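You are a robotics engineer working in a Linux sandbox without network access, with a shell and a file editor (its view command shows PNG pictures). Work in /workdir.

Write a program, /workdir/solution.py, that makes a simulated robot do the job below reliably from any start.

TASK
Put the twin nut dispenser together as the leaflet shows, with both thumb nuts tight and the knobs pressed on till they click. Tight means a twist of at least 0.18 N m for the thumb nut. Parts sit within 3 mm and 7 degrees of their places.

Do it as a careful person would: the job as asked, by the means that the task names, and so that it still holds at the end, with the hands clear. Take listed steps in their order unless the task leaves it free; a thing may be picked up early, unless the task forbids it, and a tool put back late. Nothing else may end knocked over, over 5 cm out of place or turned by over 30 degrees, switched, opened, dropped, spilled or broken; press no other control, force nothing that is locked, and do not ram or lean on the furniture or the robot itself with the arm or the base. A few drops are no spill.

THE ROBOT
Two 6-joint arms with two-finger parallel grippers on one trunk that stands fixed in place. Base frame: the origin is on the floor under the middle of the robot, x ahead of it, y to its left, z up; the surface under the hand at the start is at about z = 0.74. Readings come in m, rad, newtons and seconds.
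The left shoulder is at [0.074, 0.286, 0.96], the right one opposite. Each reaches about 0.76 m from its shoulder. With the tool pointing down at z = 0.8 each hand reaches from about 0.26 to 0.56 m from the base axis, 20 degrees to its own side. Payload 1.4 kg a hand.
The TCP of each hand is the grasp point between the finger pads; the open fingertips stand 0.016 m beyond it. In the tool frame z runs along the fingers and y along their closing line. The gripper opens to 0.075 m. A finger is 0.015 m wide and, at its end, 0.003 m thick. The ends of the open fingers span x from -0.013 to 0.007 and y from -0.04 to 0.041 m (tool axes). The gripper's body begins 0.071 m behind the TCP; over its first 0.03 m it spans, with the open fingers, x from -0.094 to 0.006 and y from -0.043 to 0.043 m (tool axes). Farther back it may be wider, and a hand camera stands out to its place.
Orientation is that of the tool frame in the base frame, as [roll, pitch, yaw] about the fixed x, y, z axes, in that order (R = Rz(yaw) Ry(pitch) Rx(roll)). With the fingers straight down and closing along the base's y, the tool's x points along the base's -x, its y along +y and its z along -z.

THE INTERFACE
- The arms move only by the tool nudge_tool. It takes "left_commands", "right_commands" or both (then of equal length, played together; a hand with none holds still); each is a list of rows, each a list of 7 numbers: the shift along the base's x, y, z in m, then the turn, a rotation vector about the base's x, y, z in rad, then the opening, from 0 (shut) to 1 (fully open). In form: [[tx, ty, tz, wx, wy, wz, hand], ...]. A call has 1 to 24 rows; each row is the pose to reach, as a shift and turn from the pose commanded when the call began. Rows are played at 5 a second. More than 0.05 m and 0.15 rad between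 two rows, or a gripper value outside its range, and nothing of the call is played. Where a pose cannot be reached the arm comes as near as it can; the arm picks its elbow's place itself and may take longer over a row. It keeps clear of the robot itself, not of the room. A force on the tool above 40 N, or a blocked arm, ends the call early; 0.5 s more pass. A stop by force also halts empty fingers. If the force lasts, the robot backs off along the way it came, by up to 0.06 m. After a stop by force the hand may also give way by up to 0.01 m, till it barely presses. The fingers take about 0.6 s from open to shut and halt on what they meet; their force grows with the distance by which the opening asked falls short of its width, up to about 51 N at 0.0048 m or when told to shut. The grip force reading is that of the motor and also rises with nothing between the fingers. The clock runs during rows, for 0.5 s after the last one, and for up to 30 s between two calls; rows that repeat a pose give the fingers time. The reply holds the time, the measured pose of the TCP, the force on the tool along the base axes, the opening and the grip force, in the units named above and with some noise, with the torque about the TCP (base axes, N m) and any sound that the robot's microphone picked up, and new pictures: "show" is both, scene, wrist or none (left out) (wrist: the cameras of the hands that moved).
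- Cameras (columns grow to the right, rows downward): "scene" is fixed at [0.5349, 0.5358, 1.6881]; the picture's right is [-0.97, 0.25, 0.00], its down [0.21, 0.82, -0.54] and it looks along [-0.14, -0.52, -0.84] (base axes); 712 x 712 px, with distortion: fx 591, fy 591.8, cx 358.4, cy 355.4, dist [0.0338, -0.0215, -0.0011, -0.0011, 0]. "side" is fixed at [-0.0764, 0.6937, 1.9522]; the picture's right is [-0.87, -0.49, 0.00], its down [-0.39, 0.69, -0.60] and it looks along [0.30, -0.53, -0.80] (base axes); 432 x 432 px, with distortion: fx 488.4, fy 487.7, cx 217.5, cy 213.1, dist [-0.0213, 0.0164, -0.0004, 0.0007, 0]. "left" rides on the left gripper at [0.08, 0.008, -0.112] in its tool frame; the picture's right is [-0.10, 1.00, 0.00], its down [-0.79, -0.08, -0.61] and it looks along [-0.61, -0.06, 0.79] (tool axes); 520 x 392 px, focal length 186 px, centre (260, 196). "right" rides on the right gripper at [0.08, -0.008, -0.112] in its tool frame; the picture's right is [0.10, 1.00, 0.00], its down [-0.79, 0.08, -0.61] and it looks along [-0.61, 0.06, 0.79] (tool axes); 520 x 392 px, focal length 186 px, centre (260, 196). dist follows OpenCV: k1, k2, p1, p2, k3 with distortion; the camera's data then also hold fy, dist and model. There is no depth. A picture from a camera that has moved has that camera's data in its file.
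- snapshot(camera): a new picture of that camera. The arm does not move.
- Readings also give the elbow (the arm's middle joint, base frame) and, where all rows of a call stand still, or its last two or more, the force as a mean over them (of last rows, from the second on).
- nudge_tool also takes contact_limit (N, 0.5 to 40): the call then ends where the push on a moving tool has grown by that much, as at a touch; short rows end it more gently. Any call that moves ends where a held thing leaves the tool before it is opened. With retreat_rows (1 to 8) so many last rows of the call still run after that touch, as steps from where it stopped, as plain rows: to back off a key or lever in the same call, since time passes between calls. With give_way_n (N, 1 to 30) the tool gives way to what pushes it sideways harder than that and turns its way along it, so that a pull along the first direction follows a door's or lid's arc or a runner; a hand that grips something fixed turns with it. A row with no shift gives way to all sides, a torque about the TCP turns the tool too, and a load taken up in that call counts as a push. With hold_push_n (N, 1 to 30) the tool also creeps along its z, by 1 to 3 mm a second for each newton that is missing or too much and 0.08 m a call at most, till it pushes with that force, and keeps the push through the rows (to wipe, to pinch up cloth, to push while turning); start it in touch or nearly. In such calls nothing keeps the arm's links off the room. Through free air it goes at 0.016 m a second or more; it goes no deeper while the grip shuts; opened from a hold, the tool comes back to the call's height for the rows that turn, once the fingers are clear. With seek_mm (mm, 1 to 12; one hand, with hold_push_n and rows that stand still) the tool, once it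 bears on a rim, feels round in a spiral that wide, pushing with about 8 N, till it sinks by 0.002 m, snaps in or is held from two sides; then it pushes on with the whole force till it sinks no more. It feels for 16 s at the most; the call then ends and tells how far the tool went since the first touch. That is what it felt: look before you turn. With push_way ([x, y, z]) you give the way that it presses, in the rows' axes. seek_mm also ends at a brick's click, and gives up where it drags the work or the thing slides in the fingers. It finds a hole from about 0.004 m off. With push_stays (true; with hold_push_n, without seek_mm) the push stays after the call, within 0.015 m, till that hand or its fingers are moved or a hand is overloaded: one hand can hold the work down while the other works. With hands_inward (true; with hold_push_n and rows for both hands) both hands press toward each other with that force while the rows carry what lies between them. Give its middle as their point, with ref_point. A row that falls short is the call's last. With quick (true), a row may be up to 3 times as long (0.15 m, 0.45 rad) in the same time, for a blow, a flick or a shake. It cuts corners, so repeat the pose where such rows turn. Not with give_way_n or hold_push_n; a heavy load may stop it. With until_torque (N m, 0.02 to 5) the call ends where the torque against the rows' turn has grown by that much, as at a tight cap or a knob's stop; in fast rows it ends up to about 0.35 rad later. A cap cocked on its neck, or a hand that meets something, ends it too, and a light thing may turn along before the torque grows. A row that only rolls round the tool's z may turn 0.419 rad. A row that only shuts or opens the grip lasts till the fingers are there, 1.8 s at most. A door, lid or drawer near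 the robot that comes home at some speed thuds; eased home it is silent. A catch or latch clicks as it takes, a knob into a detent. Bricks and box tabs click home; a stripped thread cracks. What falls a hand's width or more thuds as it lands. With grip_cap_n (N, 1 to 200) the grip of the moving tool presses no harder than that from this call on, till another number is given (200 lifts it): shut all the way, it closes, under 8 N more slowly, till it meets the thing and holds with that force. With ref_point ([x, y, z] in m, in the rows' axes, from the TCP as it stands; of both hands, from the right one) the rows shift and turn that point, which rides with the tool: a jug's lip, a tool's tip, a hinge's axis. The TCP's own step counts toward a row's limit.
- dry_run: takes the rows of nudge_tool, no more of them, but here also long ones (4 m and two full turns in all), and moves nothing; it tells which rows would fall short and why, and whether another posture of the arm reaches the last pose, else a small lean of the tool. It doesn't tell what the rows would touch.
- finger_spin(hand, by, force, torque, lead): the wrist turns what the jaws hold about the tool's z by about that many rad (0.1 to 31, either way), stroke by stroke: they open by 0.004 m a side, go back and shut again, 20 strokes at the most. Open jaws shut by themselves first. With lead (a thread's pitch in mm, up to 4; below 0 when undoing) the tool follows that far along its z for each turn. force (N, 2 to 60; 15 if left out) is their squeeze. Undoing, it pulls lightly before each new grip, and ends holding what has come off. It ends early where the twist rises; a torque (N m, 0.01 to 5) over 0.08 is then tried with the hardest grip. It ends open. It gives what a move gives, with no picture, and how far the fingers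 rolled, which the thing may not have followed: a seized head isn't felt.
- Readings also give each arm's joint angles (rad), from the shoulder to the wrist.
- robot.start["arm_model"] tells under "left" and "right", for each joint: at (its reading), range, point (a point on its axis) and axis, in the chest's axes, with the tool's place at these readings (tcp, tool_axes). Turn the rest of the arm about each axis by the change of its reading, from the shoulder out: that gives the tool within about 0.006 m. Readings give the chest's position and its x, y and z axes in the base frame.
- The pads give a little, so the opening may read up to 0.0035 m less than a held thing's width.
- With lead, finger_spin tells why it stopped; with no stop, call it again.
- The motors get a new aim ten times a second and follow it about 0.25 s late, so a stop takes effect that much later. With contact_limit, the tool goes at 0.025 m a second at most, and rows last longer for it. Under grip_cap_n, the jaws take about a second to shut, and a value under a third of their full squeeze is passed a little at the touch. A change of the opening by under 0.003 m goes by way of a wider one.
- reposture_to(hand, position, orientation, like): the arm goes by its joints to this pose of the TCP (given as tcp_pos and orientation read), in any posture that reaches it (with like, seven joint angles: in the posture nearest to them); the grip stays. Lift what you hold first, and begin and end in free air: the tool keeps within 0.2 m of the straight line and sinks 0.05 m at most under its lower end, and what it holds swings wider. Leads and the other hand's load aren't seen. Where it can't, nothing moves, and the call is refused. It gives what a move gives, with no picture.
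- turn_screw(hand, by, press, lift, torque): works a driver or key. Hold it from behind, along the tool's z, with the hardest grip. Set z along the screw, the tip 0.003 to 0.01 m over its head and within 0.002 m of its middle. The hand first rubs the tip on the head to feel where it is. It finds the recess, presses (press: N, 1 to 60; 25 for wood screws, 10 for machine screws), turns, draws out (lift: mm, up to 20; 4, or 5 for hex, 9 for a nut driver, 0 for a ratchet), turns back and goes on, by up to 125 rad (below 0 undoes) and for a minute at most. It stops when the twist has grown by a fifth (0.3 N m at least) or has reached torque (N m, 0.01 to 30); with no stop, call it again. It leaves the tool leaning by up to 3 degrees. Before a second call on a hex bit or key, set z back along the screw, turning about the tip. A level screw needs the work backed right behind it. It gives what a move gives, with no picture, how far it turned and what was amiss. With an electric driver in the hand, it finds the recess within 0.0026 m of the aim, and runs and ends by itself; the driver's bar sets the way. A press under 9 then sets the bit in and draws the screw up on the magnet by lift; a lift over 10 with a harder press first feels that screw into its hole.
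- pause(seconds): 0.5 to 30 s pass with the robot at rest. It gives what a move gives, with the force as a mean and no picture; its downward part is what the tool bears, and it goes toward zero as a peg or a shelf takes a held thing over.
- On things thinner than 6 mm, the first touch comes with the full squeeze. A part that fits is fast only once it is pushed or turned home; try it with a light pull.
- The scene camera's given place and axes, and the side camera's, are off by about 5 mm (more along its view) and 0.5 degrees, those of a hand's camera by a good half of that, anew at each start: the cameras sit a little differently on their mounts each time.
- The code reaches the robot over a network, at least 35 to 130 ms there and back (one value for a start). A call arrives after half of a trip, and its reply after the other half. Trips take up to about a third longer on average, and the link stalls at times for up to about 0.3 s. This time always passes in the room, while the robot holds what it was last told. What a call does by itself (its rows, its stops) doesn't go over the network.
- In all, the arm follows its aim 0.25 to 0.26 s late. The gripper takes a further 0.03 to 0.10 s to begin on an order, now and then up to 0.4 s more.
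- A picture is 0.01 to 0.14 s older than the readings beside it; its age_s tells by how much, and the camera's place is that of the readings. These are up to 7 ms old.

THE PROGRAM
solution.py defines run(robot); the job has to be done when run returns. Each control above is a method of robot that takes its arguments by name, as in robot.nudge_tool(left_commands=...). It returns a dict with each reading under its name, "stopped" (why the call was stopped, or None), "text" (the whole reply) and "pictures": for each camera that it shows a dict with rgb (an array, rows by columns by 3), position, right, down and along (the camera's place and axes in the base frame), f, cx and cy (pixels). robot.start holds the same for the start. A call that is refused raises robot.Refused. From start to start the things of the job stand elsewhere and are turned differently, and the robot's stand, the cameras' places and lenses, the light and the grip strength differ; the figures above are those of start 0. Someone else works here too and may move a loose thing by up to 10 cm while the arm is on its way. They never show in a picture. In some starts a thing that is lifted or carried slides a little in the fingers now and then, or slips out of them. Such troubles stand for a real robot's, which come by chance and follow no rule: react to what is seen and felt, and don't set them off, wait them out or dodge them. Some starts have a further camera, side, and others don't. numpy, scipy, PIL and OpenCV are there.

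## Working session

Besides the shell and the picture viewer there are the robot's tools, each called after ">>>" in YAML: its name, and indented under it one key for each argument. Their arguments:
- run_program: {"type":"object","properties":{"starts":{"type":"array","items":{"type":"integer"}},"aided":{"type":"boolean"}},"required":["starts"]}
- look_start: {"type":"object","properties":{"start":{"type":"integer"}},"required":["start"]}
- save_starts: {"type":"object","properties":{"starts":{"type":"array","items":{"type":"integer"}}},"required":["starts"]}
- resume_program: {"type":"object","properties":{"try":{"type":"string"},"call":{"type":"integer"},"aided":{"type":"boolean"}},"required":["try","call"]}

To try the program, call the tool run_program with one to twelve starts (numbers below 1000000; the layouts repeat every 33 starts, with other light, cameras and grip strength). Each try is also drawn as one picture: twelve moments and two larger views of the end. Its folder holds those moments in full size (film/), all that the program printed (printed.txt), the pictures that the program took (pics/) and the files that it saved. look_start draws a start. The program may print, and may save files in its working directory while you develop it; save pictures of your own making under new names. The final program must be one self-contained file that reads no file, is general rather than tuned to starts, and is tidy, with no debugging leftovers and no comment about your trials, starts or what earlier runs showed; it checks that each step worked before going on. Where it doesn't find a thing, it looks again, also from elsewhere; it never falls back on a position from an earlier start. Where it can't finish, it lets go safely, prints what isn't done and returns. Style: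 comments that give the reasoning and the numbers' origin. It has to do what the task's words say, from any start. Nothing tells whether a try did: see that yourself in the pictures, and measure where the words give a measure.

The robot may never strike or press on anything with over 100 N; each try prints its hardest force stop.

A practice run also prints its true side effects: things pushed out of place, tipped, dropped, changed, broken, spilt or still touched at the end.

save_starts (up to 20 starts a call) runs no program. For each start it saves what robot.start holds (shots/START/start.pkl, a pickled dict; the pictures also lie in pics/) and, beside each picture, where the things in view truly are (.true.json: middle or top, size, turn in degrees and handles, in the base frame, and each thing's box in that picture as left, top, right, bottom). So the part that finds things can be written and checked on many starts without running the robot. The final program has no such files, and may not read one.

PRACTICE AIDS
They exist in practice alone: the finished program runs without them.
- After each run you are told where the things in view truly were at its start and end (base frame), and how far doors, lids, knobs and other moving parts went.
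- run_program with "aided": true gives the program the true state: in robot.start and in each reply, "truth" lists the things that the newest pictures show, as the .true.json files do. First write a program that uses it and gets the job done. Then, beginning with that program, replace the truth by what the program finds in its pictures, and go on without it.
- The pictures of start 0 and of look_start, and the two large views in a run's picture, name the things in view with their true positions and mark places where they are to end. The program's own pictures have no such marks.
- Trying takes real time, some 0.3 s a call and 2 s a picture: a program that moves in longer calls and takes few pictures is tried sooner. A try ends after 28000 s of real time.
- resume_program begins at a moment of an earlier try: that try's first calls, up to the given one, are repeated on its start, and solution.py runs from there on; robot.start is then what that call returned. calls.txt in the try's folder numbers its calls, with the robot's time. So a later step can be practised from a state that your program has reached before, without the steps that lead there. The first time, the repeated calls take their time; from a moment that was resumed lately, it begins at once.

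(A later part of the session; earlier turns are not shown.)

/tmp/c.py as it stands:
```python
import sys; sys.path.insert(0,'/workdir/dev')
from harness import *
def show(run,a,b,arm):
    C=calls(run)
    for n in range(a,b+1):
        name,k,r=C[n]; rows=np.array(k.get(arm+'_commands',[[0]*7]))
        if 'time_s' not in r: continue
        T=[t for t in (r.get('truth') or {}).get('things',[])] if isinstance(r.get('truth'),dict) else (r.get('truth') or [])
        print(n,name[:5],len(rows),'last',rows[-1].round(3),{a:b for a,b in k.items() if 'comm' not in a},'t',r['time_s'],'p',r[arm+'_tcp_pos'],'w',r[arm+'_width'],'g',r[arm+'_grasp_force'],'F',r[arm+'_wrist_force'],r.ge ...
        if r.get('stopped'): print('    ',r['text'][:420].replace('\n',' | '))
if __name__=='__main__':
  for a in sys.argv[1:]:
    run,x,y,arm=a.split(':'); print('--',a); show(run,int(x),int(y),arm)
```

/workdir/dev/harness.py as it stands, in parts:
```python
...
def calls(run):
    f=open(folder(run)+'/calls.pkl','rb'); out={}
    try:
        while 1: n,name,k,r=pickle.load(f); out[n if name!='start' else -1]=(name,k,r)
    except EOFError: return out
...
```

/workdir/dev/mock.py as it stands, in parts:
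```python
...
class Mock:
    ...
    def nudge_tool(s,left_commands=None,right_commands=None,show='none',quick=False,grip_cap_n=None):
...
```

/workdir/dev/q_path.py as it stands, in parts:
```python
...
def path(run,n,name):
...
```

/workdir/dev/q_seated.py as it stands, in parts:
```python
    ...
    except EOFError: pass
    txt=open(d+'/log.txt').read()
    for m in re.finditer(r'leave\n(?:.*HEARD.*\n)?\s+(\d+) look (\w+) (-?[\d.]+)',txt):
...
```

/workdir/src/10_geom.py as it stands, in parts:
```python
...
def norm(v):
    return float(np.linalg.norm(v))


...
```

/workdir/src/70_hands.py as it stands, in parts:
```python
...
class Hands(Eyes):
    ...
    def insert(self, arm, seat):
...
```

```bash
cd /workdir && cat > /tmp/d.py <<'E'
import sys; sys.path.insert(0,'/workdir/dev')
from harness import *
def TH(r):
    t=r.get('truth') or []
    return t['things'] if isinstance(t,dict) else t
for run in sys.argv[1:]:
    C=calls(run)
    for n,(name,k,r) in C.items():
        if r.get('stopped') and 'left the tool' in r['stopped']:
            arm='left' if 'left hand' in r['stopped'] else 'right'
            prev=C[n-1][2]
            print(run,n,r['stopped'][:22],'rows',len(k[arm+'_commands']),'from',prev[arm+'_tcp_pos'],'to',r[arm+'_tcp_pos'],'w',prev[arm+'_width'],r[arm+'_width'],'g',prev[arm+'_grasp_force'],r.get('heard'),'dt %.1f'%(r['time_s']-prev['time_s']))
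            before={}
            for m in range(1,n):
                for t in TH(C[m][2]): before.setdefault(t['name'],[]).append(np.array(t['centre']))
            shown=set()
            for m in range(n,min(n+16,max(C)+1)):
                for t in TH(C[m][2]):
                    c=np.array(t['centre'])
                    if t['name'] in before and min(norm(c-b) for b in before[t['name']])>0.01 and t['name'] not in shown:
                        shown.add(t['name']); print('     ',m,t['name'],c,'tilt',t['tilt'])
E
python3 /tmp/d.py $(grep -l "left the tool" runs/*/log.txt | sed 's#runs/##; s#_start#_#; s#/log.txt##')
```

```text
023_2 180 stopped in row 13 (lef rows 13 from [0.5381, 0.1006, 0.862] to [0.5434, 0.0903, 0.8687] w 0.0237 0.0 g 26.4 None dt 3.8
023_2 190 stopped in row 13 (lef rows 13 from [0.5384, 0.1009, 0.8577] to [0.5449, 0.0867, 0.8617] w 0.024 0.0 g 26.3 None dt 3.2
023_2 200 stopped in row 13 (lef rows 13 from [0.537, 0.0993, 0.8633] to [0.5371, 0.1272, 0.8637] w 0.0243 0.0 g 26.4 None dt 3.3
023_2 210 stopped in row 10 (lef rows 13 from [0.5381, 0.1004, 0.8604] to [0.5525, 0.0962, 0.871] w 0.0245 0.0002 g 26.2 None dt 2.5
023_2 234 stopped in row 10 (lef rows 13 from [0.5387, 0.101, 0.8629] to [0.5525, 0.095, 0.8695] w 0.0246 0.0 g 26.7 None dt 2.5
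023_24 199 stopped in row 14 (lef rows 17 from [0.5104, 0.0902, 0.8619] to [0.52, 0.0775, 0.8628] w 0.025 0.0 g 27.1 None dt 3.3
023_24 209 stopped in row 8 (left rows 18 from [0.5119, 0.0966, 0.867] to [0.5276, 0.1008, 0.8679] w 0.0245 0.0 g 27.4 None dt 2.0
023_24 216 stopped in row 11 (lef rows 17 from [0.5106, 0.0925, 0.8619] to [0.5287, 0.0862, 0.8667] w 0.0248 0.0 g 27.3 None dt 2.6
023_24 223 stopped in row 10 (lef rows 17 from [0.5119, 0.0934, 0.8623] to [0.5287, 0.0894, 0.869] w 0.0248 0.0 g 27.1 None dt 2.5
023_24 230 stopped in row 11 (lef rows 17 from [0.5105, 0.094, 0.8621] to [0.5285, 0.0872, 0.8666] w 0.0248 0.0 g 27.2 None dt 2.6
023_24 237 stopped in row 9 (left rows 17 from [0.5115, 0.0938, 0.8607] to [0.5295, 0.0899, 0.866] w 0.0247 0.0 g 27.1 None dt 2.4
023_9 128 stopped in row 15 (rig rows 18 from [0.4818, -0.0686, 0.8628] to [0.5018, -0.0705, 0.872] w 0.0242 0.0 g 22.7 None dt 3.6
023_9 138 stopped in row 9 (righ rows 18 from [0.4794, -0.0675, 0.863] to [0.4947, -0.0488, 0.8624] w 0.0235 0.0023 g 21.5 None dt 2.4
023_9 155 stopped in row 18 (rig rows 18 from [0.4816, -0.0673, 0.8637] to [0.495, -0.0833, 0.8634] w 0.0236 0.0 g 23.3 None dt 4.2
023_9 165 stopped in row 12 (rig rows 18 from [0.4841, -0.0694, 0.8735] to [0.4995, -0.0582, 0.8761] w 0.0234 0.0009 g 21.9 None dt 2.8
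023_9 172 stopped in row 16 (rig rows 18 from [0.4813, -0.0676, 0.8659] to [0.5031, -0.0714, 0.8734] w 0.0236 0.0 g 23.2 None dt 3.6
023_9 187 stopped in row 12 (rig rows 18 from [0.4893, -0.0738, 0.863] to [0.4556, -0.0767, 0.8585] w 0.0236 0.0 g 23.0 None dt 2.9
025_17 27 stopped in row 4 (left rows 22 from [0.5653, 0.03, 0.7837] to [0.5793, 0.0219, 0.8431] w 0.049 0.0 g 49.3 None dt 2.1
025_25 27 stopped in row 4 (left rows 4 from [0.4959, -0.013, 0.7845] to [0.5319, -0.0361, 0.8928] w 0.0511 0.0 g 53.3 None dt 2.4
026_4 312 stopped in row 8 (left rows 14 from [0.3947, 0.2959, 0.8469] to [0.5144, 0.2014, 0.9056] w 0.0575 0.0309 g 22.0 None dt 2.6
      312 wheel housing [0.557 0.267 0.764] tilt 90
027_20 356 stopped in row 10 (rig rows 17 from [0.4684, -0.2393, 0.8727] to [0.4672, -0.0345, 1.008] w 0.0549 0.0274 g 21.7 None dt 3.2
      356 hopper [ 0.491 -0.288  0.783] tilt 90
027_29 177 stopped in row 7 (left rows 7 from [0.4543, 0.2074, 0.8556] to [0.4665, 0.1988, 0.8567] w 0.0233 0.0 g 29.5 None dt 1.9
027_30 332 stopped in row 4 (left rows 6 from [0.5117, -0.0272, 0.8472] to [0.5186, -0.0658, 0.8998] w 0.0639 0.0 g 51.4 None dt 1.3
      341 catch cup [ 0.457 -0.028  0.777] tilt 0
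      341 thumb nut [0.619 0.006 0.846] tilt 0
      342 dispenser stand [ 0.495 -0.029  0.795] tilt 0
      342 bridge plate [ 0.495 -0.018  0.833] tilt 0
027_7 169 stopped in row 5 (righ rows 7 from [0.4273, -0.4546, 0.8571] to [0.4371, -0.4571, 0.8579] w 0.0224 0.013 g 27.2 None dt 1.5
027_7 188 stopped in row 7 (righ rows 7 from [0.4265, -0.4545, 0.8578] to [0.4376, -0.4623, 0.8589] w 0.0229 0.0 g 27.5 None dt 1.9
031_20 392 stopped in row 8 (righ rows 24 from [0.4874, -0.3164, 0.8402] to [0.4526, -0.2754, 0.8549] w 0.0547 0.0162 g 34.3 None dt 2.7Traceback (most recent call last):
  File "/tmp/d.py", line 15, in <module>
    for t in TH(C[m][2]): before.setdefault(t['name'],[]).append(np.array(t['centre']))
                ~^^^
KeyError: 1
```

```bash
cd /workdir && python3 /tmp/d.py 033_143 033_148 033_150 033_153 033_154 033_160; python3 - <<'E'
import sys; sys.path.insert(0,'/workdir/dev')
from harness import *
C=calls('033_160')
for n in (256,257,260,265,266,267,273,274):
    if n in C:
        t=C[n][2].get('truth') or []
        t=t['things'] if isinstance(t,dict) else t
        print(n,[(x['centre'],x['tilt']) for x in t if 'hous' in x['name']])
E
grep -h "end wheel housing" runs/033_start160/log.txt; grep -h "end hopper" runs/033_start153/log.txt
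```

```text
033_143 48 stopped in row 10 (lef rows 10 from [0.3409, 0.0074, 0.7891] to [0.5038, 0.0485, 0.9092] w 0.0623 0.0217 g 33.1 None dt 3.0
      48 bridge plate [0.393 0.027 0.745] tilt 0
      59 hopper [ 0.478 -0.313  0.819] tilt 2
033_148 391 stopped in row 22 (rig rows 22 from [0.5953, -0.2351, 0.7911] to [0.3575, -0.0083, 0.7854] w 0.0279 0.0041 g 33.3 None dt 7.0
      391 wheel knob [ 0.354 -0.011  0.749] tilt 0
033_150 84 stopped in row 10 (rig rows 24 from [0.3608, -0.5745, 0.7816] to [0.4152, -0.4813, 0.9357] w 0.0624 0.0222 g 32.4 None dt 3.4
      84 bridge plate [ 0.381 -0.559  0.745] tilt 0
033_153 84 stopped in row 24 (lef rows 24 from [0.5779, 0.3644, 0.8741] to [0.3639, -0.1615, 0.9685] w 0.0027 0.0 g 29.3 thud, thud dt 6.6
      84 hopper [ 0.169 -0.127  0.107] tilt 110
033_154 60 stopped in row 10 (rig rows 10 from [0.4166, 0.0291, 0.7874] to [0.5641, -0.0444, 0.9107] w 0.0622 0.0348 g 34.3 None dt 3.0
      60 bridge plate [ 0.467 -0.035  0.748] tilt 175
033_160 54 stopped in row 5 (left rows 5 from [0.3358, 0.0417, 0.7693] to [0.341, 0.0399, 0.797] w 0.0658 0.0418 g 33.9 None dt 1.6
      64 bridge plate [ 0.308 -0.039  0.769] tilt 2
033_160 260 stopped in row 5 (left rows 5 from [0.3454, 0.3369, 0.8028] to [0.3494, 0.3383, 0.8448] w 0.0576 0.0329 g 22.3 thud dt 2.3
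      260 wheel housing [-0.233  0.097  0.077] tilt 62
256 [([0.346, 0.333, 0.771], 0), ([0.493, -0.095, 0.771], 0)]
257 [([0.346, 0.333, 0.771], 0), ([0.493, -0.095, 0.771], 0)]
260 [([-0.233, 0.097, 0.077], 62), ([0.493, -0.095, 0.771], 0)]
265 [([-0.215, -0.174, 0.029], 90), ([0.493, -0.095, 0.771], 0)]
266 [([-0.215, -0.174, 0.029], 90), ([0.493, -0.095, 0.771], 0)]
267 [([-0.215, -0.174, 0.029], 90), ([0.493, -0.095, 0.771], 0)]
273 [([-0.215, -0.174, 0.029], 90), ([0.493, -0.095, 0.771], 0)]
274 [([-0.215, -0.174, 0.029], 90), ([0.493, -0.095, 0.771], 0)]
  end wheel housing [258.5 -717.1 -711.0] yaw 53 tilt 90
  end wheel housing [204.3 -6.7 31.0] yaw -105 tilt 0
  end hopper [42.7 -371.4 -651.0] yaw 148 tilt 90
  end hopper [305.9 95.1 54.0] yaw 49 tilt 0
```

View /workdir/runs/033_start160/film.png

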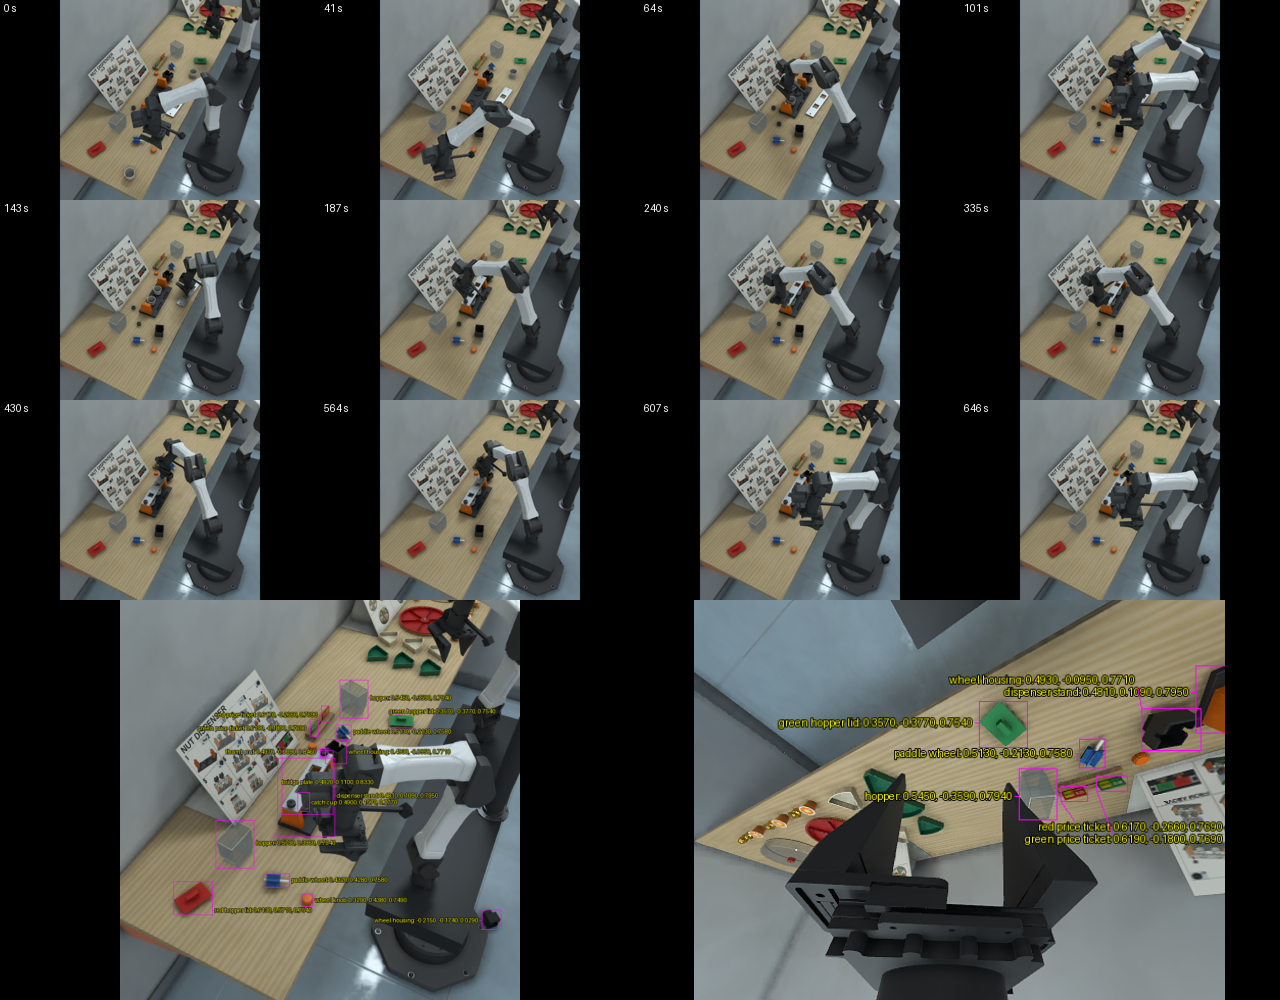

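```bash
cd /workdir && sed -n 255,263p runs/033_start160/calls.txt | cut -c1-200; cat > dev/e_slip.py <<'E'
from harness import *
def main(robot,cap):
    C=calls('033_160')
    def show(r,tag):
        t=r.get('truth') or []; t=t['things'] if isinstance(t,dict) else t
        print(tag,r['time_s'],r['left_tcp_pos'],r['left_width'],r['left_grasp_force'],r.get('heard'),(r.get('stopped') or '')[:60],[(x['centre'],x['tilt']) for x in t if 'hous' in x['name']])
    show(robot.start,'start')
    r=robot.nudge_tool(**dict(C[259][1],grip_cap_n=cap)); show(r,'shut')
    for n in 260,:
        r=robot.nudge_tool(**C[n][1]); show(r,'lift')
    for i in range(3):
        if r['left_width']>.05: r=robot.nudge_tool(left_commands=[[.01*k,0,.005*k,0,0,0,0] for k in range(1,6)],show='wrist'); show(r,'on')
    r=robot.nudge_tool(left_commands=[[0,0,.03,0,0,0,0]],show='both'); show(r,'end')
E
cat > solution.py <<'E'
import sys; sys.path.insert(0,'/workdir/dev')
from e_slip import *
def run(robot): main(robot,9)
E
```

```text
255 582.9 s nudge_tool
256 584.5 s nudge_tool
257 589.6 s nudge_tool
258 591.6 s nudge_tool
259 593.2 s nudge_tool
260 595.5 s nudge_tool
261 596.6 s pause
262 597.8 s nudge_tool
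263 600.3 s nudge_tool
```

>>> resume_program:
  try: "033_start160"
  call: 258
  aided: true

```text
start 160: the program ran to its end; ended at 597 s after 3 calls; force stops 0; side effects: none; picture: runs/034_start160/film.png
truly, at the start (base frame, m): dispenser stand middle [0.481, 0.109, 0.795], turned -88.0 degrees; bridge plate middle [0.339, 0.056, 0.745], turned -95.0 degrees; catch cup middle [0.37, 0.619, 0.761], turned 11.0 degrees; wheel housing middle [0.346, 0.333, 0.771], turned -69.0 degrees; paddle wheel middle [0.432, 0.428, 0.758], turned -68.0 degrees; hopper middle [0.579, 0.396, 0.794], turned 85.0 degrees; red hopper lid middle [0.613, 0.571, 0.754], turned 68.0 degrees; red price ticket middle [0.617, -0.266, 0.769], turned -91.0 degrees; catch cup middle [0.353, -0.21, 0.761], turned -21.0 degrees; wheel housing middle [0.493, -0.095, 0.771], turned 167.0 degrees; paddle wheel middle [0.513, -0.213, 0.758], turned -120.0 degrees; hopper middle [0.545, -0.359, 0.794], turned -19.0 degrees; green hopper lid middle [0.357, -0.377, 0.754], turned -159.0 degrees; green price ticket middle [0.619, -0.18, 0.769], turned -91.0 degrees; thumb nut middle [0.485, 0.324, 0.748], turned 99.0 degrees; wheel knob middle [0.329, 0.438, 0.749], turned -84.0 degrees
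truly, at the end (base frame, m): dispenser stand middle [0.481, 0.109, 0.795], turned -88.0 degrees; bridge plate middle [0.492, 0.11, 0.833], turned -88.0 degrees; catch cup middle [0.49, 0.157, 0.777], turned -49.0 degrees; wheel housing middle [0.384, 0.274, 0.769], turned -71.0 degrees; paddle wheel middle [0.432, 0.428, 0.758], turned -68.0 degrees; hopper middle [0.579, 0.396, 0.794], turned 85.0 degrees; red hopper lid middle [0.613, 0.571, 0.754], turned 68.0 degrees; red price ticket middle [0.617, -0.266, 0.769], turned -91.0 degrees; catch cup middle [0.495, 0.061, 0.777], turned 26.0 degrees; wheel housing middle [0.493, -0.095, 0.771], turned 167.0 degrees; paddle wheel middle [0.513, -0.213, 0.758], turned -120.0 degrees; hopper middle [0.545, -0.359, 0.794], turned -19.0 degrees; green hopper lid middle [0.357, -0.377, 0.754], turned -159.0 degrees; green price ticket middle [0.619, -0.18, 0.769], turned -91.0 degrees; thumb nut middle [0.497, -0.009, 0.846], turned -25.0 degrees; wheel knob middle [0.329, 0.438, 0.749], turned -84.0 degrees
start 591.6 [0.3439, 0.3362, 0.8032] 0.0746 0.0 None  [([0.346, 0.333, 0.771], 0), ([0.493, -0.095, 0.771], 0)]
shut 593.6 [0.3445, 0.3368, 0.8022] 0.0576 12.1 None  [([0.345, 0.336, 0.772], 0), ([0.493, -0.095, 0.771], 0)]
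lift 596.0 [0.3502, 0.3382, 0.8445] 0.042 0.1 None stopped in row 5 (left hand): the held thing left the tool;  [([0.384, 0.274, 0.769], 90), ([0.493, -0.095, 0.771], 0)]
end 597.0 [0.3508, 0.3376, 0.8693] 0.0271 0.1 None  [([0.384, 0.274, 0.769], 90), ([0.493, -0.095, 0.771], 0)]
```

```bash
cd /workdir && sed -i 's/main(robot,9)/main(robot,16)/' solution.py
```

```text
(no output)
```

>>> resume_program:
  try: "033_start160"
  call: 258
  aided: true

```text
start 160: the program ran to its end; ended at 601 s after 6 calls; force stops 0; side effects: nd housing0 is still touched; picture: runs/035_start160/film.png
truly, at the start (base frame, m): dispenser stand middle [0.481, 0.109, 0.795], turned -88.0 degrees; bridge plate middle [0.339, 0.056, 0.745], turned -95.0 degrees; catch cup middle [0.37, 0.619, 0.761], turned 11.0 degrees; wheel housing middle [0.346, 0.333, 0.771], turned -69.0 degrees; paddle wheel middle [0.432, 0.428, 0.758], turned -68.0 degrees; hopper middle [0.579, 0.396, 0.794], turned 85.0 degrees; red hopper lid middle [0.613, 0.571, 0.754], turned 68.0 degrees; red price ticket middle [0.617, -0.266, 0.769], turned -91.0 degrees; catch cup middle [0.353, -0.21, 0.761], turned -21.0 degrees; wheel housing middle [0.493, -0.095, 0.771], turned 167.0 degrees; paddle wheel middle [0.513, -0.213, 0.758], turned -120.0 degrees; hopper middle [0.545, -0.359, 0.794], turned -19.0 degrees; green hopper lid middle [0.357, -0.377, 0.754], turned -159.0 degrees; green price ticket middle [0.619, -0.18, 0.769], turned -91.0 degrees; thumb nut middle [0.485, 0.324, 0.748], turned 99.0 degrees; wheel knob middle [0.329, 0.438, 0.749], turned -84.0 degrees
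truly, at the end (base frame, m): dispenser stand middle [0.481, 0.109, 0.795], turned -88.0 degrees; bridge plate middle [0.492, 0.11, 0.833], turned -88.0 degrees; catch cup middle [0.49, 0.157, 0.777], turned -49.0 degrees; wheel housing middle [0.508, 0.341, 0.928], turned -69.0 degrees; paddle wheel middle [0.432, 0.428, 0.758], turned -68.0 degrees; hopper middle [0.579, 0.396, 0.794], turned 85.0 degrees; red hopper lid middle [0.613, 0.571, 0.754], turned 68.0 degrees; red price ticket middle [0.617, -0.266, 0.769], turned -91.0 degrees; catch cup middle [0.495, 0.061, 0.777], turned 26.0 degrees; wheel housing middle [0.493, -0.095, 0.771], turned 167.0 degrees; paddle wheel middle [0.513, -0.213, 0.758], turned -120.0 degrees; hopper middle [0.545, -0.359, 0.794], turned -19.0 degrees; green hopper lid middle [0.357, -0.377, 0.754], turned -159.0 degrees; green price ticket middle [0.619, -0.18, 0.769], turned -91.0 degrees; thumb nut middle [0.497, -0.009, 0.846], turned -25.0 degrees; wheel knob middle [0.329, 0.438, 0.749], turned -84.0 degrees
start 591.6 [0.3439, 0.3362, 0.8032] 0.0746 0.0 None  [([0.346, 0.333, 0.771], 0), ([0.493, -0.095, 0.771], 0)]
shut 593.6 [0.3447, 0.3367, 0.8023] 0.0576 16.9 None  [([0.345, 0.336, 0.772], 0), ([0.493, -0.095, 0.771], 0)]
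lift 595.2 [0.349, 0.3379, 0.8437] 0.0576 17.2 None  [([0.349, 0.336, 0.812], 1), ([0.493, -0.095, 0.771], 0)]
on 596.9 [0.4035, 0.34, 0.8782] 0.0576 16.5 None  [([0.404, 0.34, 0.847], 3), ([0.493, -0.095, 0.771], 0)]
on 598.5 [0.4558, 0.3399, 0.9044] 0.0576 17.0 None  [([0.456, 0.34, 0.873], 3), ([0.493, -0.095, 0.771], 0)]
on 600.1 [0.5049, 0.34, 0.9313] 0.0576 16.9 None  [([0.505, 0.341, 0.9], 3), ([0.493, -0.095, 0.771], 0)]
end 600.9 [0.5089, 0.3403, 0.9601] 0.0576 17.1 None  [([0.509, 0.341, 0.928], 4), ([0.493, -0.095, 0.771], 0)]
```

```bash
cd /workdir && sed -i 's/main(robot,16)/main(robot,25)/' solution.py
```

```text
(no output)
```

>>> resume_program:
  try: "033_start160"
  call: 258
  aided: true

```text
start 160: the program ran to its end; ended at 597 s after 3 calls; force stops 0; side effects: none; picture: runs/036_start160/film.png
truly, at the start (base frame, m): dispenser stand middle [0.481, 0.109, 0.795], turned -88.0 degrees; bridge plate middle [0.339, 0.056, 0.745], turned -95.0 degrees; catch cup middle [0.37, 0.619, 0.761], turned 11.0 degrees; wheel housing middle [0.346, 0.333, 0.771], turned -69.0 degrees; paddle wheel middle [0.432, 0.428, 0.758], turned -68.0 degrees; hopper middle [0.579, 0.396, 0.794], turned 85.0 degrees; red hopper lid middle [0.613, 0.571, 0.754], turned 68.0 degrees; red price ticket middle [0.617, -0.266, 0.769], turned -91.0 degrees; catch cup middle [0.353, -0.21, 0.761], turned -21.0 degrees; wheel housing middle [0.493, -0.095, 0.771], turned 167.0 degrees; paddle wheel middle [0.513, -0.213, 0.758], turned -120.0 degrees; hopper middle [0.545, -0.359, 0.794], turned -19.0 degrees; green hopper lid middle [0.357, -0.377, 0.754], turned -159.0 degrees; green price ticket middle [0.619, -0.18, 0.769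], turned -91.0 degrees; thumb nut middle [0.485, 0.324, 0.748], turned 99.0 degrees; wheel knob middle [0.329, 0.438, 0.749], turned -84.0 degrees
truly, at the end (base frame, m): dispenser stand middle [0.481, 0.109, 0.795], turned -88.0 degrees; bridge plate middle [0.492, 0.11, 0.833], turned -88.0 degrees; catch cup middle [0.49, 0.157, 0.777], turned -49.0 degrees; wheel housing middle [0.435, 0.368, 0.764], turned -56.0 degrees; paddle wheel middle [0.432, 0.428, 0.758], turned -68.0 degrees; hopper middle [0.579, 0.396, 0.794], turned 85.0 degrees; red hopper lid middle [0.613, 0.571, 0.754], turned 68.0 degrees; red price ticket middle [0.617, -0.266, 0.769], turned -91.0 degrees; catch cup middle [0.495, 0.061, 0.777], turned 26.0 degrees; wheel housing middle [0.493, -0.095, 0.771], turned 167.0 degrees; paddle wheel middle [0.513, -0.213, 0.758], turned -120.0 degrees; hopper middle [0.545, -0.359, 0.794], turned -19.0 degrees; green hopper lid middle [0.357, -0.377, 0.754], turned -159.0 degrees; green price ticket middle [0.619, -0.18, 0.769], turned -91.0 degrees; thumb nut middle [0.497, -0.009, 0.846], turned -25.0 degrees; wheel knob middle [0.329, 0.438, 0.749], turned -84.0 degrees
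start 591.6 [0.3439, 0.3362, 0.8032] 0.0746 0.0 None  [([0.346, 0.333, 0.771], 0), ([0.493, -0.095, 0.771], 0)]
shut 593.4 [0.3449, 0.3368, 0.8025] 0.0576 22.1 None  [([0.345, 0.335, 0.771], 0), ([0.493, -0.095, 0.771], 0)]
lift 595.8 [0.3498, 0.3377, 0.8448] 0.0317 0.1 None stopped in row 5 (left hand): the held thing left the tool;  [([0.435, 0.368, 0.764], 90), ([0.493, -0.095, 0.771], 0)]
end 596.6 [0.353, 0.3377, 0.8683] 0.0158 0.1 None  [([0.435, 0.368, 0.764], 90), ([0.493, -0.095, 0.771], 0)]
```

```bash
cd /workdir && sed -n 52,92p runs/033_start148/log.txt | cut -c1-170; python3 /tmp/c.py 033_148:72:77:left 033_148:72:77:right 2>/dev/null | cut -c1-250; sed -n 215,224p runs/033_start148/log.txt | cut -c1-170;  sed -n 408,418p runs/033_start143/log.txt | cut -c1-170
```

```text
    70 look plate 0.94 stand 0.67 off [0.5 0.2 -0.1 0.0 -0.0 -0.1] e-t [-0.2 0.9 -0.2] tilt 0
    sink True
    leave
    72 look plate 0.93 off [0.5 -0.3 0.8 -0.3 -0.0 -0.1] e-t [-0.1 0.4 0.8] tilt 0
== thumb nut call 72 t 148.8 cpu 31
  pick thumb nut right tilt 18 w 24.6 at [0.483 -0.480 0.748] trust 0.94
    73 look nut 0.87  e-t(abs) [-7.2 0.7 -0.1]
    77 steer 3 from 9.8 [-7.2 -2.5 -5.9 -0.1 -1.3 0.4]
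  TROUBLE 78 the fingers do not get round the thumb nut
    80 regain
== thumb nut call 80 t 164.2 cpu 32
  pick thumb nut right tilt 18 w 24.6 at [0.346 0.093 0.748] trust 0.84
    81 look nut 0.90  e-t(abs) [-7.2 5.6 -0.1]
    85 steer 3 from 11.5 [10.1 -3.2 -1.8 -0.0 0.6 0.3]
  TROUBLE 86 the fingers do not get round the thumb nut
    88 regain
== thumb nut call 88 t 182.1 cpu 34
  pick thumb nut right tilt 12 w 24.6 at [0.346 0.093 0.748] trust 0.87
    89 look nut 0.92  e-t(abs) [-7.2 5.6 -0.1]
    93 steer 3 from 11.6 [10.7 -1.4 -0.9 0.3 0.8 -0.1]
  TROUBLE 94 the fingers do not get round the thumb nut
    96 regain
== thumb nut call 96 t 199.9 cpu 35
  pick thumb nut right tilt 12 w 24.6 at [0.483 -0.480 0.748] trust 0.91
    97 look nut 0.87  e-t(abs) [-7.2 0.8 -0.1]
    101 steer 3 from 17.5 [-16.0 -3.0 -9.2 1.6 -3.1 0.3]
  TROUBLE 102 the fingers do not get round the thumb nut
    104 regain
== thumb nut call 104 t 215.2 cpu 37
  pick thumb nut right tilt 24 w 24.6 at [0.483 -0.480 0.748] trust 0.89
    105 look nut 0.93  e-t(abs) [-7.2 0.9 -0.1]
    109 steer 3 from 3.8 [-2.2 -1.1 -1.7 0.1 -0.9 0.1]
    111 look nut 1.00  e-t [3.1 1.1 0.8] tilt 1
    width 24.9 in hand [2.5 0.2 1.6 -0.1 0.9 0.1]
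    112 look nut 0.91 stand 0.67 off [2.6 -6.0 18.0 -2.5 -0.2 0.2] e-t [0.6 -0.1 1.0] tilt 1
    114 steer 1 from 4.1 [0.5 1.9 11.6 0.4 0.3 -1.4]
    115 look nut 0.93 stand 0.70 off [1.4 1.8 11.3 0.1 0.6 -1.7] e-t [0.5 0.4 0.2] tilt 1
    118 steer 3 from 2.2 [-0.5 1.5 11.6 -0.0 1.2 -1.8]
    119 enter True [0.8 -0.1 0.1 -1.2 0.9 -2.0]
    120 look nut 0.86 stand 0.63 off [0.4 0.4 0.8 0.2 0.5 -0.5] e-t [0.5 0.9 0.7] tilt 0
    sink True
-- 033_148:72:77:left
72 nudge 1 last [0 0 0 0 0 0 0] {'show': 'both'} t 148.8 p [0.2308, 0.4061, 1.0508] w 0.0658 g 0.0 F [0.9, 0.4, 1.1] None
73 nudge 1 last [0 0 0 0 0 0 0] {'show': 'wrist'} t 154.2 p [0.2305, 0.4061, 1.0506] w 0.0658 g 0.1 F [0.9, 0.0, 0.7] None
74 nudge 1 last [0 0 0 0 0 0 0] {'show': 'none'} t 155.9 p [0.2305, 0.4061, 1.0506] w 0.0658 g 0.0 F [0.8, 0.5, 1.6] None
75 nudge 1 last [0 0 0 0 0 0 0] {'show': 'none'} t 156.7 p [0.2307, 0.4062, 1.0506] w 0.0658 g 0.0 F [1.3, 0.6, 0.2] None
76 nudge 1 last [0 0 0 0 0 0 0] {'show': 'none'} t 157.5 p [0.2307, 0.4062, 1.0506] w 0.0658 g 0.0 F [1.2, 0.3, 1.1] None
77 nudge 1 last [0 0 0 0 0 0 0] {'show': 'none'} t 158.3 p [0.2307, 0.4062, 1.0505] w 0.0658 g 0.0 F [0.1, 0.4, 1.1] None
-- 033_148:72:77:right
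72 nudge 5 last [ 0.001  0.     0.063  0.011 -0.026 -0.     0.992] {'show': 'both'} t 148.8 p [0.5088, -0.1335, 0.9044] w 0.075 g 0.0 F [0.0, -0.5, -1.6] None
73 nudge 14 last [-0.022 -0.353 -0.133 -0.018  0.044 -0.506  0.595] {'show': 'wrist'} t 154.2 p [0.4901, -0.4877, 0.7967] w 0.0449 g 0.1 F [0.0, 0.5, 0.3] None
74 nudge 4 last [-0.     0.006 -0.036  0.014  0.016 -0.005  0.595] {'show': 'none'} t 155.9 p [0.4925, -0.4871, 0.769] w 0.0449 g 0.1 F [-0.6, 0.8, 2.7] None
75 nudge 1 last [-0.004 -0.001 -0.001  0.016  0.021  0.001  0.595] {'show': 'none'} t 156.7 p [0.492, -0.4879, 0.7689] w 0.0449 g 0.0 F [-4.5, 0.8, 2.9] None
76 nudge 1 last [-0.001  0.001 -0.003  0.009  0.006  0.011  0.595] {'show': 'none'} t 157.5 p [0.4919, -0.488, 0.7687] w 0.0449 g 0.1 F [-4.0, 2.1, 3.4] None
77 nudge 1 last [-0.001  0.002 -0.002  0.009  0.005  0.003  0.595] {'show': 'none'} t 158.3 p [0.4917, -0.4882, 0.7686] w 0.0451 g 0.7 F [-5.2, 1.9, 5.8] None
    373 push [1.1 -3.9 -3.9 1.9 0.5 0.0] [-3.2, -2.5, 0.2]
    373 press True [1.1 -3.9 -3.9 1.9 0.5 0.0] [-3.2, -2.5, 0.2]
    leave
    375 look knob 0.93 off [0.7 -0.6 -1.6 0.6 0.4 -0.1] 
== knob call 375 t 810.8 cpu 74
  pick knob right tilt 24 w 28.5 at [0.588 -0.230 0.749] trust 1.00
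    378 look knob 0.94  e-t(abs) [-6.6 2.8 0.1]
    382 steer 3 from 11.1 [9.1 2.7 -1.8 -0.6 1.3 0.6]
  TROUBLE 383 the fingers do not get round the knob
    385 regain
    718 push [-1.5 -1.4 -3.2 -0.3 0.1 0.1] [-3.8, -2.3, 2.9]
    718 press True [-1.5 -1.4 -3.2 -0.3 0.1 0.1] [-3.8, -2.3, 2.9]
    leave
    720 look knob 0.95 off [0.1 -0.8 -1.3 -0.1 -0.5 0.0] e-t [1.6 -0.4 0.8] tilt 90
== hopper call 720 t 1290.4 cpu 110
  pick hopper left tilt 30 w 2.5 at [0.557 0.600 0.794] trust 0.92
    723 look hopper 0.77  e-t(abs) [4.9 0.8 -0.1]
    727 steer 3 from 9.9 [3.9 -5.7 4.6 -0.7 -1.3 0.8]
  TROUBLE 728 the fingers do not get round the hopper
    730 regain
== hopper call 730 t 1313.1 cpu 111
```

```bash
cd /workdir && sed -n 283,345p runs/033_start148/log.txt | cut -c1-170; echo; sed -n 285,365p runs/033_start143/log.txt | cut -c1-170
```

```text
    leave
    459 look hopper 0.85 off [0.3 -0.7 0.1 0.3 0.2 0.5] e-t [-0.4 -0.5 0.2] tilt 0
== red lid call 459 t 991.7 cpu 94
  pick green lid right tilt 30 w 35.2 at [0.341 -0.345 0.754] trust 0.99
    461 look lid 0.78  e-t(abs) [-7.6 2.5 -0.2]
    464 look lid 0.30  e-t [2.6 -5.8 0.9] tilt 0
    width 35.4 in hand [-0.0 0.1 -0.4 -0.0 0.7 0.0]
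    465 look lid 0.30 hopper 0.68 off [-4.2 -0.3 22.5 -0.4 0.2 0.3] e-t [-0.2 -4.3 1.3] tilt 1
    467 look lid 0.40 hopper 0.79 off [-3.9 -3.0 10.5 -0.1 -0.7 -0.5] e-t [-0.1 -4.1 1.2] tilt 1
    470 steer 3 from 5.0 [-1.1 0.0 10.6 0.5 -1.2 -0.2]
    471 look lid 0.52 hopper 0.77 off [0.1 0.3 12.9 -0.4 -0.9 0.5] e-t [-0.1 -4.6 3.3] tilt 0
    472 RUB from [-0.7 1.8 10.7 -0.4 -0.9 0.5] rounds 3 False [1.9 0.5 11.2 -0.3 -0.9 -0.1]
    475 enter False [1.9 0.5 11.2 -0.3 -0.9 -0.1]
    476 look lid 0.34 hopper 0.80 off [0.4 -1.5 17.8 -0.7 -1.0 0.0] e-t [0.3 -4.4 3.2] tilt 1
    478 look lid 0.51 hopper 0.80 off [-0.4 -1.9 12.1 -0.1 0.5 1.4] e-t [1.6 -3.9 3.6] tilt 1
    479 RUB from [-1.2 0.7 10.1 0.1 0.3 1.5] rounds 3 False [1.8 -1.6 10.6 -0.1 -0.2 1.0]
    482 enter False [1.8 -1.6 10.6 -0.1 -0.2 1.0]
    483 look lid 0.31 hopper 0.79 off [0.5 -2.2 19.9 -0.1 0.1 1.0] e-t [0.3 -4.3 2.4] tilt 0
    485 steer 1 from 2.8 [-0.8 1.8 13.0 -0.0 -0.5 -0.3]
    486 look lid 0.41 hopper 0.79 off [-0.3 2.4 13.0 1.2 -0.3 -0.2] e-t [0.2 -4.1 2.3] tilt 1
    487 steer 1 from 1.5 [0.4 0.6 12.6 0.9 -0.5 -0.1]
    488 RUB from [0.1 1.7 11.1 0.9 -0.5 -0.1] rounds 3 False [-0.2 2.6 11.0 1.1 -0.0 -0.7]
    491 enter False [-0.2 2.6 11.0 1.1 -0.0 -0.7]
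    492 look lid 0.27 hopper 0.79 off [-2.0 0.4 21.4 1.0 0.4 -0.4] e-t [0.4 -3.9 2.9] tilt 0
    494 look lid 0.42 hopper 0.80 off [-1.2 -2.4 13.3 -0.2 0.0 0.2] e-t [1.1 -3.5 2.8] tilt 2
    498 steer 4 from 2.7 [0.1 -0.2 13.5 0.6 -0.9 -0.3]
    499 RUB from [-0.1 4.0 10.4 0.9 -0.9 -0.4] rounds 3 False [1.3 2.4 11.0 0.7 -0.6 -1.0]
    502 enter False [1.3 2.4 11.0 0.7 -0.6 -1.0]
    503 look lid 0.33 hopper 0.78 off [-0.3 1.7 19.8 0.9 -0.3 -0.9] e-t [0.0 -3.3 2.2] tilt 1
    506 steer 2 from 3.5 [-0.5 -1.1 11.9 -0.1 0.1 -0.2]
    507 look lid 0.31 hopper 0.82 off [-1.0 -1.2 12.1 -0.2 0.0 -0.1] e-t [0.3 -4.1 2.5] tilt 2
    511 steer 4 from 2.3 [-0.7 -3.1 13.0 -0.6 -0.5 -0.1]
    512 RUB from [-1.7 2.1 10.8 -0.1 -0.3 -0.0] rounds 3 False [0.2 -2.2 11.9 -0.7 -0.2 -0.4]
    515 enter False [0.2 -2.2 11.9 -0.7 -0.2 -0.4]
    516 look lid 0.38 hopper 0.83 off [-1.1 -3.8 21.0 -0.7 -0.0 -0.2] e-t [0.4 -3.1 2.3] tilt 2
    518 steer 1 from 5.7 [-0.9 2.8 12.6 0.4 -0.1 0.2]
    519 look lid 0.59 hopper 0.78 off [-1.6 -2.5 12.0 1.4 -0.4 0.4] e-t [1.2 -4.3 2.5] tilt 1
    520 steer 1 from 5.5 [0.2 2.3 13.4 2.1 0.8 0.1]
    521 look lid 0.64 hopper 0.74 off [0.2 8.6 13.4 0.4 0.7 -0.3] e-t [0.9 -3.8 2.6] tilt 1
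    524 steer 3 from 6.1 [-0.0 3.2 12.3 -0.7 0.4 0.1]
    525 look lid 0.51 hopper 0.76 off [0.5 3.0 12.1 -0.6 -0.0 -0.5] e-t [0.2 -2.9 2.0] tilt 1
    526 RUB from [0.8 5.9 10.6 -0.4 -0.2 -0.7] rounds 3 False [2.7 2.7 11.4 -1.0 -0.4 -1.0]
    529 enter False [2.7 2.7 11.4 -1.0 -0.4 -1.0]
    530 look lid 0.43 hopper 0.75 off [1.2 0.9 19.8 -1.3 -0.3 -0.9] e-t [0.9 -2.8 2.7] tilt 2
  TROUBLE 530 the green lid does not go in
  put down [0.339 -0.165 0.740]
    531 look lid 0.50  e-t [-0.7 -4.3 3.1] tilt 1
    534 look lid 0.48  e-t(abs) [-9.8 2.2 -0.1]
== red lid call 534 t 1121.8 cpu 113
  pick green lid right tilt 36 w 35.2 at [0.349 -0.161 0.754] trust 0.53
    535 look lid 0.99  e-t(abs) [-6.9 3.4 -0.2]
    538 look lid 0.72  e-t [-0.1 -3.3 1.8] tilt 0
    width 35.6 in hand [1.0 -0.2 -2.5 -0.1 0.0 0.5]
    539 look lid 0.68 hopper 0.70 off [-1.7 0.9 24.0 -0.5 -0.2 0.3] e-t [1.1 -2.0 1.1] tilt 2
    541 look lid 0.64 hopper 0.74 off [-0.9 1.3 11.9 -0.7 -0.1 0.0] e-t [0.7 -1.8 1.0] tilt 2
    543 steer 2 from 1.8 [-1.0 0.8 11.4 -0.8 -0.3 0.4]
    544 RUB from [-1.4 0.8 10.3 -1.0 -0.3 0.5] rounds 3 False [3.4 0.3 10.6 -1.0 -1.0 -0.0]
    547 enter False [3.4 0.3 10.6 -1.0 -1.0 -0.0]
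    548 look lid 0.75 hopper 0.73 off [2.3 -0.7 22.8 -0.9 -1.0 0.7] e-t [0.2 -1.7 1.8] tilt 2
    550 look lid 0.65 hopper 0.67 off [0.2 -0.3 12.8 -0.0 0.0 -0.3] e-t [0.1 -2.5 1.7] tilt 2
    551 steer 1 from 1.7 [0.6 -1.6 12.1 -0.3 0.2 -0.8]
    552 RUB from [0.6 -1.4 6.3 -1.1 -0.0 -0.9] rounds 1 True [0.2 -3.2 3.9 -1.6 0.2 -1.4]
    553 enter True [0.2 -3.2 3.9 -1.6 0.2 -1.4]

    526 push [22.5 -4.1 -6.0 -0.7 -2.3 -0.4] [-0.9, -1.1, -0.6]
    527 push [22.4 1.0 -4.8 -0.7 -6.5 -2.4] [-0.8, 1.3, -3.3]
    528 push [29.1 -2.0 -5.8 -0.4 -4.7 -3.1] [-1.2, -0.5, 2.9]
    528 press False [29.1 -2.0 -5.8 -0.4 -4.7 -3.1] [-1.2, -0.5, 2.9]
    529 look knob 0.76 wheel 0.65 off [40.2 -3.3 26.0 2.8 -5.8 -5.6] e-t [0.1 0.2 1.8] tilt 83
    532 steer 2 from 9.0 [4.8 2.4 18.7 0.7 -1.2 0.0]
    533 look knob 0.97 wheel 0.64 off [3.6 2.5 19.1 0.8 -0.9 0.5] e-t [0.1 1.2 1.5] tilt 89
    539 steer 6 from 5.4 [4.2 2.2 18.6 0.8 -1.6 1.3]
    540 look knob 0.91 wheel 0.60 off [3.9 1.9 19.0 1.0 -1.5 1.8] e-t [-0.2 1.3 1.4] tilt 88
    546 steer 6 from 5.5 [4.1 1.6 18.4 1.1 -1.5 2.0]
    547 look knob 0.93 wheel 0.63 off [4.1 1.5 18.6 1.4 -1.5 2.3] e-t [-0.4 0.8 1.4] tilt 88
    553 steer 6 from 5.4 [4.6 0.8 17.0 1.9 -1.6 2.9]
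    554 RUB from [14.5 -1.6 9.5 2.1 -1.0 4.6] rounds 1 True [7.0 -2.1 8.8 2.0 0.2 5.1]
    555 enter True [7.0 -2.1 8.8 2.0 0.2 5.1]
    557 push [12.7 2.0 -2.1 0.4 -2.1 -1.3] [0.7, -1.4, -1.8]
    558 push [12.5 2.6 -1.6 0.5 -1.9 -1.4] [1.4, -0.4, -2.3]
    559 push [28.0 -3.5 -5.1 2.2 -4.0 -3.4] [0.4, -0.5, -2.7]
    560 push [21.8 -0.4 -2.4 -3.4 -3.4 -2.6] [-1.4, 2.8, 1.9]
    561 push [25.4 -4.3 -5.2 -0.4 -1.7 -2.0] [0.0, -0.9, -2.1]
    562 push [23.5 -0.4 -3.2 -0.5 -6.5 -2.9] [-1.7, 0.8, -2.4]
    563 push [27.0 -2.8 -4.0 -0.8 -4.2 -3.3] [-0.9, -1.3, 1.7]
    563 press False [27.0 -2.8 -4.0 -0.8 -4.2 -3.3] [-0.9, -1.3, 1.7]
    564 look knob 0.94 wheel 0.76 off [37.2 -0.1 27.0 0.9 -5.6 -5.5] e-t [0.3 0.4 0.9] tilt 85
    567 steer 2 from 6.0 [5.6 -0.0 18.4 0.1 -1.0 -0.9]
    568 look knob 0.93 wheel 0.67 off [4.6 0.7 18.9 0.2 -0.5 -0.9] e-t [-0.2 1.4 1.6] tilt 89
    574 steer 6 from 5.3 [5.1 -1.4 16.5 0.2 -0.5 -0.8]
    575 look knob 1.00 wheel 0.70 off [4.9 -0.9 16.6 -0.1 -0.2 -1.1] e-t [0.4 1.6 1.2] tilt 89
    581 steer 6 from 4.9 [5.4 -1.3 15.8 0.0 -0.6 -0.2]
    582 look knob 0.96 wheel 0.71 off [5.5 -1.4 15.3 -0.3 -0.5 -0.3] e-t [0.5 0.8 1.2] tilt 89
    588 steer 6 from 5.6 [4.4 -1.3 16.1 -0.8 -0.4 -0.6]
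    589 RUB from [9.3 -3.4 9.3 2.9 -0.6 1.7] rounds 1 True [4.0 -2.3 7.7 3.0 0.2 2.0]
    590 enter True [4.0 -2.3 7.7 3.0 0.2 2.0]
    592 push [10.7 0.4 -4.4 0.1 -1.9 -1.3] [0.4, -2.9, -0.9]
    593 push [10.0 1.4 -3.8 0.2 -1.7 -1.4] [0.8, -1.1, -0.9]
    594 push [17.9 1.6 -3.6 3.6 -2.5 -2.3] [0.1, -2.3, -2.3]
    595 push [22.0 -1.1 -3.2 -3.5 -3.5 -2.5] [-1.4, 2.3, 2.3]
    596 push [22.9 -4.2 -5.7 -0.3 -0.8 -2.5] [0.7, -0.9, -1.3]
    597 push [23.2 -1.3 -3.8 -0.5 -6.3 -2.7] [0.3, 0.7, -2.9]
    598 push [25.8 -1.2 -4.7 -0.6 -4.0 -3.3] [0.3, -0.5, 1.7]
    598 press False [25.8 -1.2 -4.7 -0.6 -4.0 -3.3] [0.3, -0.5, 1.7]
    599 look knob 0.85 wheel 0.61 off [32.6 0.6 25.4 0.9 -6.3 -1.5] e-t [0.8 0.8 0.8] tilt 84
    602 steer 2 from 9.0 [8.0 8.0 19.9 4.8 -1.1 1.5]
    603 look knob 0.96 wheel 0.73 off [7.0 9.0 20.6 4.2 -1.1 2.6] e-t [0.6 0.7 0.9] tilt 87
    609 steer 6 from 8.2 [6.1 6.6 19.0 3.5 -1.1 2.8]
    610 look knob 0.99 wheel 0.78 off [5.3 6.4 18.7 3.2 -1.3 3.5] e-t [0.6 0.6 1.7] tilt 87
    616 steer 6 from 5.8 [4.9 6.4 18.3 3.2 -1.2 3.4]
    617 look knob 0.92 wheel 0.77 off [4.8 6.6 18.2 2.9 -1.3 4.0] e-t [0.7 1.1 1.1] tilt 87
    623 steer 6 from 5.2 [3.9 6.4 17.9 2.6 -0.9 3.5]
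    624 RUB from [12.2 1.7 10.0 6.4 -1.4 5.9] rounds 1 True [3.8 4.5 8.6 6.8 -0.3 6.2]
    625 enter True [3.8 4.5 8.6 6.8 -0.3 6.2]
    627 push [12.3 0.0 -3.7 -0.1 -2.7 -1.2] [0.4, -1.0, -1.6]
    628 push [12.2 2.2 -2.2 0.3 -2.6 -1.3] [0.6, -0.4, 0.4]
    629 push [23.8 4.2 -1.2 3.4 -4.4 -1.6] [-0.3, -1.5, -3.2]
    630 push [21.3 0.9 -2.5 -3.2 -3.1 -3.2] [0.4, 0.2, 1.1]
    631 push [22.0 -2.5 -6.5 -0.7 -2.3 -0.2] [0.2, -0.3, -0.7]
    632 push [23.2 1.2 -4.7 -0.3 -6.3 -2.8] [-1.0, 1.0, -2.3]
    633 push [24.1 0.6 -3.9 -0.9 -4.4 -2.8] [-0.3, -0.7, 0.9]
    633 press False [24.1 0.6 -3.9 -0.9 -4.4 -2.8] [-0.3, -0.7, 0.9]
    634 look knob 0.87 wheel 0.62 off [32.2 3.0 24.6 1.5 -5.5 -5.3] e-t [0.8 0.6 1.3] tilt 85
  TROUBLE 634 the knob does not go in
  put down [0.355 0.000 0.740]
    635 look knob 0.93  e-t [1.3 -1.0 0.5] tilt 4
    638 look knob 0.98  e-t(abs) [3.8 -2.6 0.0]
== knob call 638 t 1159.5 cpu 99
  pick knob right tilt 42 w 28.5 at [0.363 -0.007 0.749] trust 0.84
    640 look knob 0.90  e-t(abs) [3.1 -1.7 0.1]
    643 look knob 0.89  e-t [0.7 0.4 1.5] tilt 1
    width 28.8 in hand [2.5 -0.1 -0.8 0.5 1.3 -0.2]
    644 look knob 0.88 wheel 0.70 off [3.3 -10.8 31.9 6.5 0.0 -8.3] e-t [0.9 1.0 0.8] tilt 90
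    647 steer 2 from 4.8 [-2.4 1.7 19.0 0.8 0.6 0.1]
    648 look knob 0.94 wheel 0.89 off [-3.3 2.1 18.8 1.0 0.8 -1.4] e-t [0.8 0.8 0.7] tilt 92
    652 steer 4 from 5.4 [0.8 -0.6 17.4 0.2 -1.5 0.7]
    653 look knob 0.97 wheel 0.79 off [1.7 0.9 17.1 -0.2 -1.8 -1.1] e-t [1.1 0.9 0.6] tilt 94
    654 steer 1 from 1.4 [0.5 -0.2 15.9 -0.5 -1.2 -1.5]
    655 enter True [-2.7 1.6 6.5 3.4 -1.6 -3.7]
    657 push [-3.5 0.2 -3.7 0.3 0.4 0.4] [-1.8, -1.7, 0.0]
    658 push [-3.9 -0.2 -3.8 0.1 0.5 0.5] [-0.4, 0.4, 0.7]
    659 push [-8.9 -0.5 -5.9 2.7 1.5 1.3] [-2.0, 1.8, -2.4]
    660 push [-8.9 0.5 -3.7 -2.8 1.1 1.0] [-1.9, -1.5, 2.1]
    661 push [-10.2 -2.6 -6.1 -0.4 4.3 1.0] [-0.3, 0.4, -1.9]
    662 push [-11.0 -1.6 -4.7 -0.5 -1.2 1.4] [-4.4, -0.9, 4.0]
```

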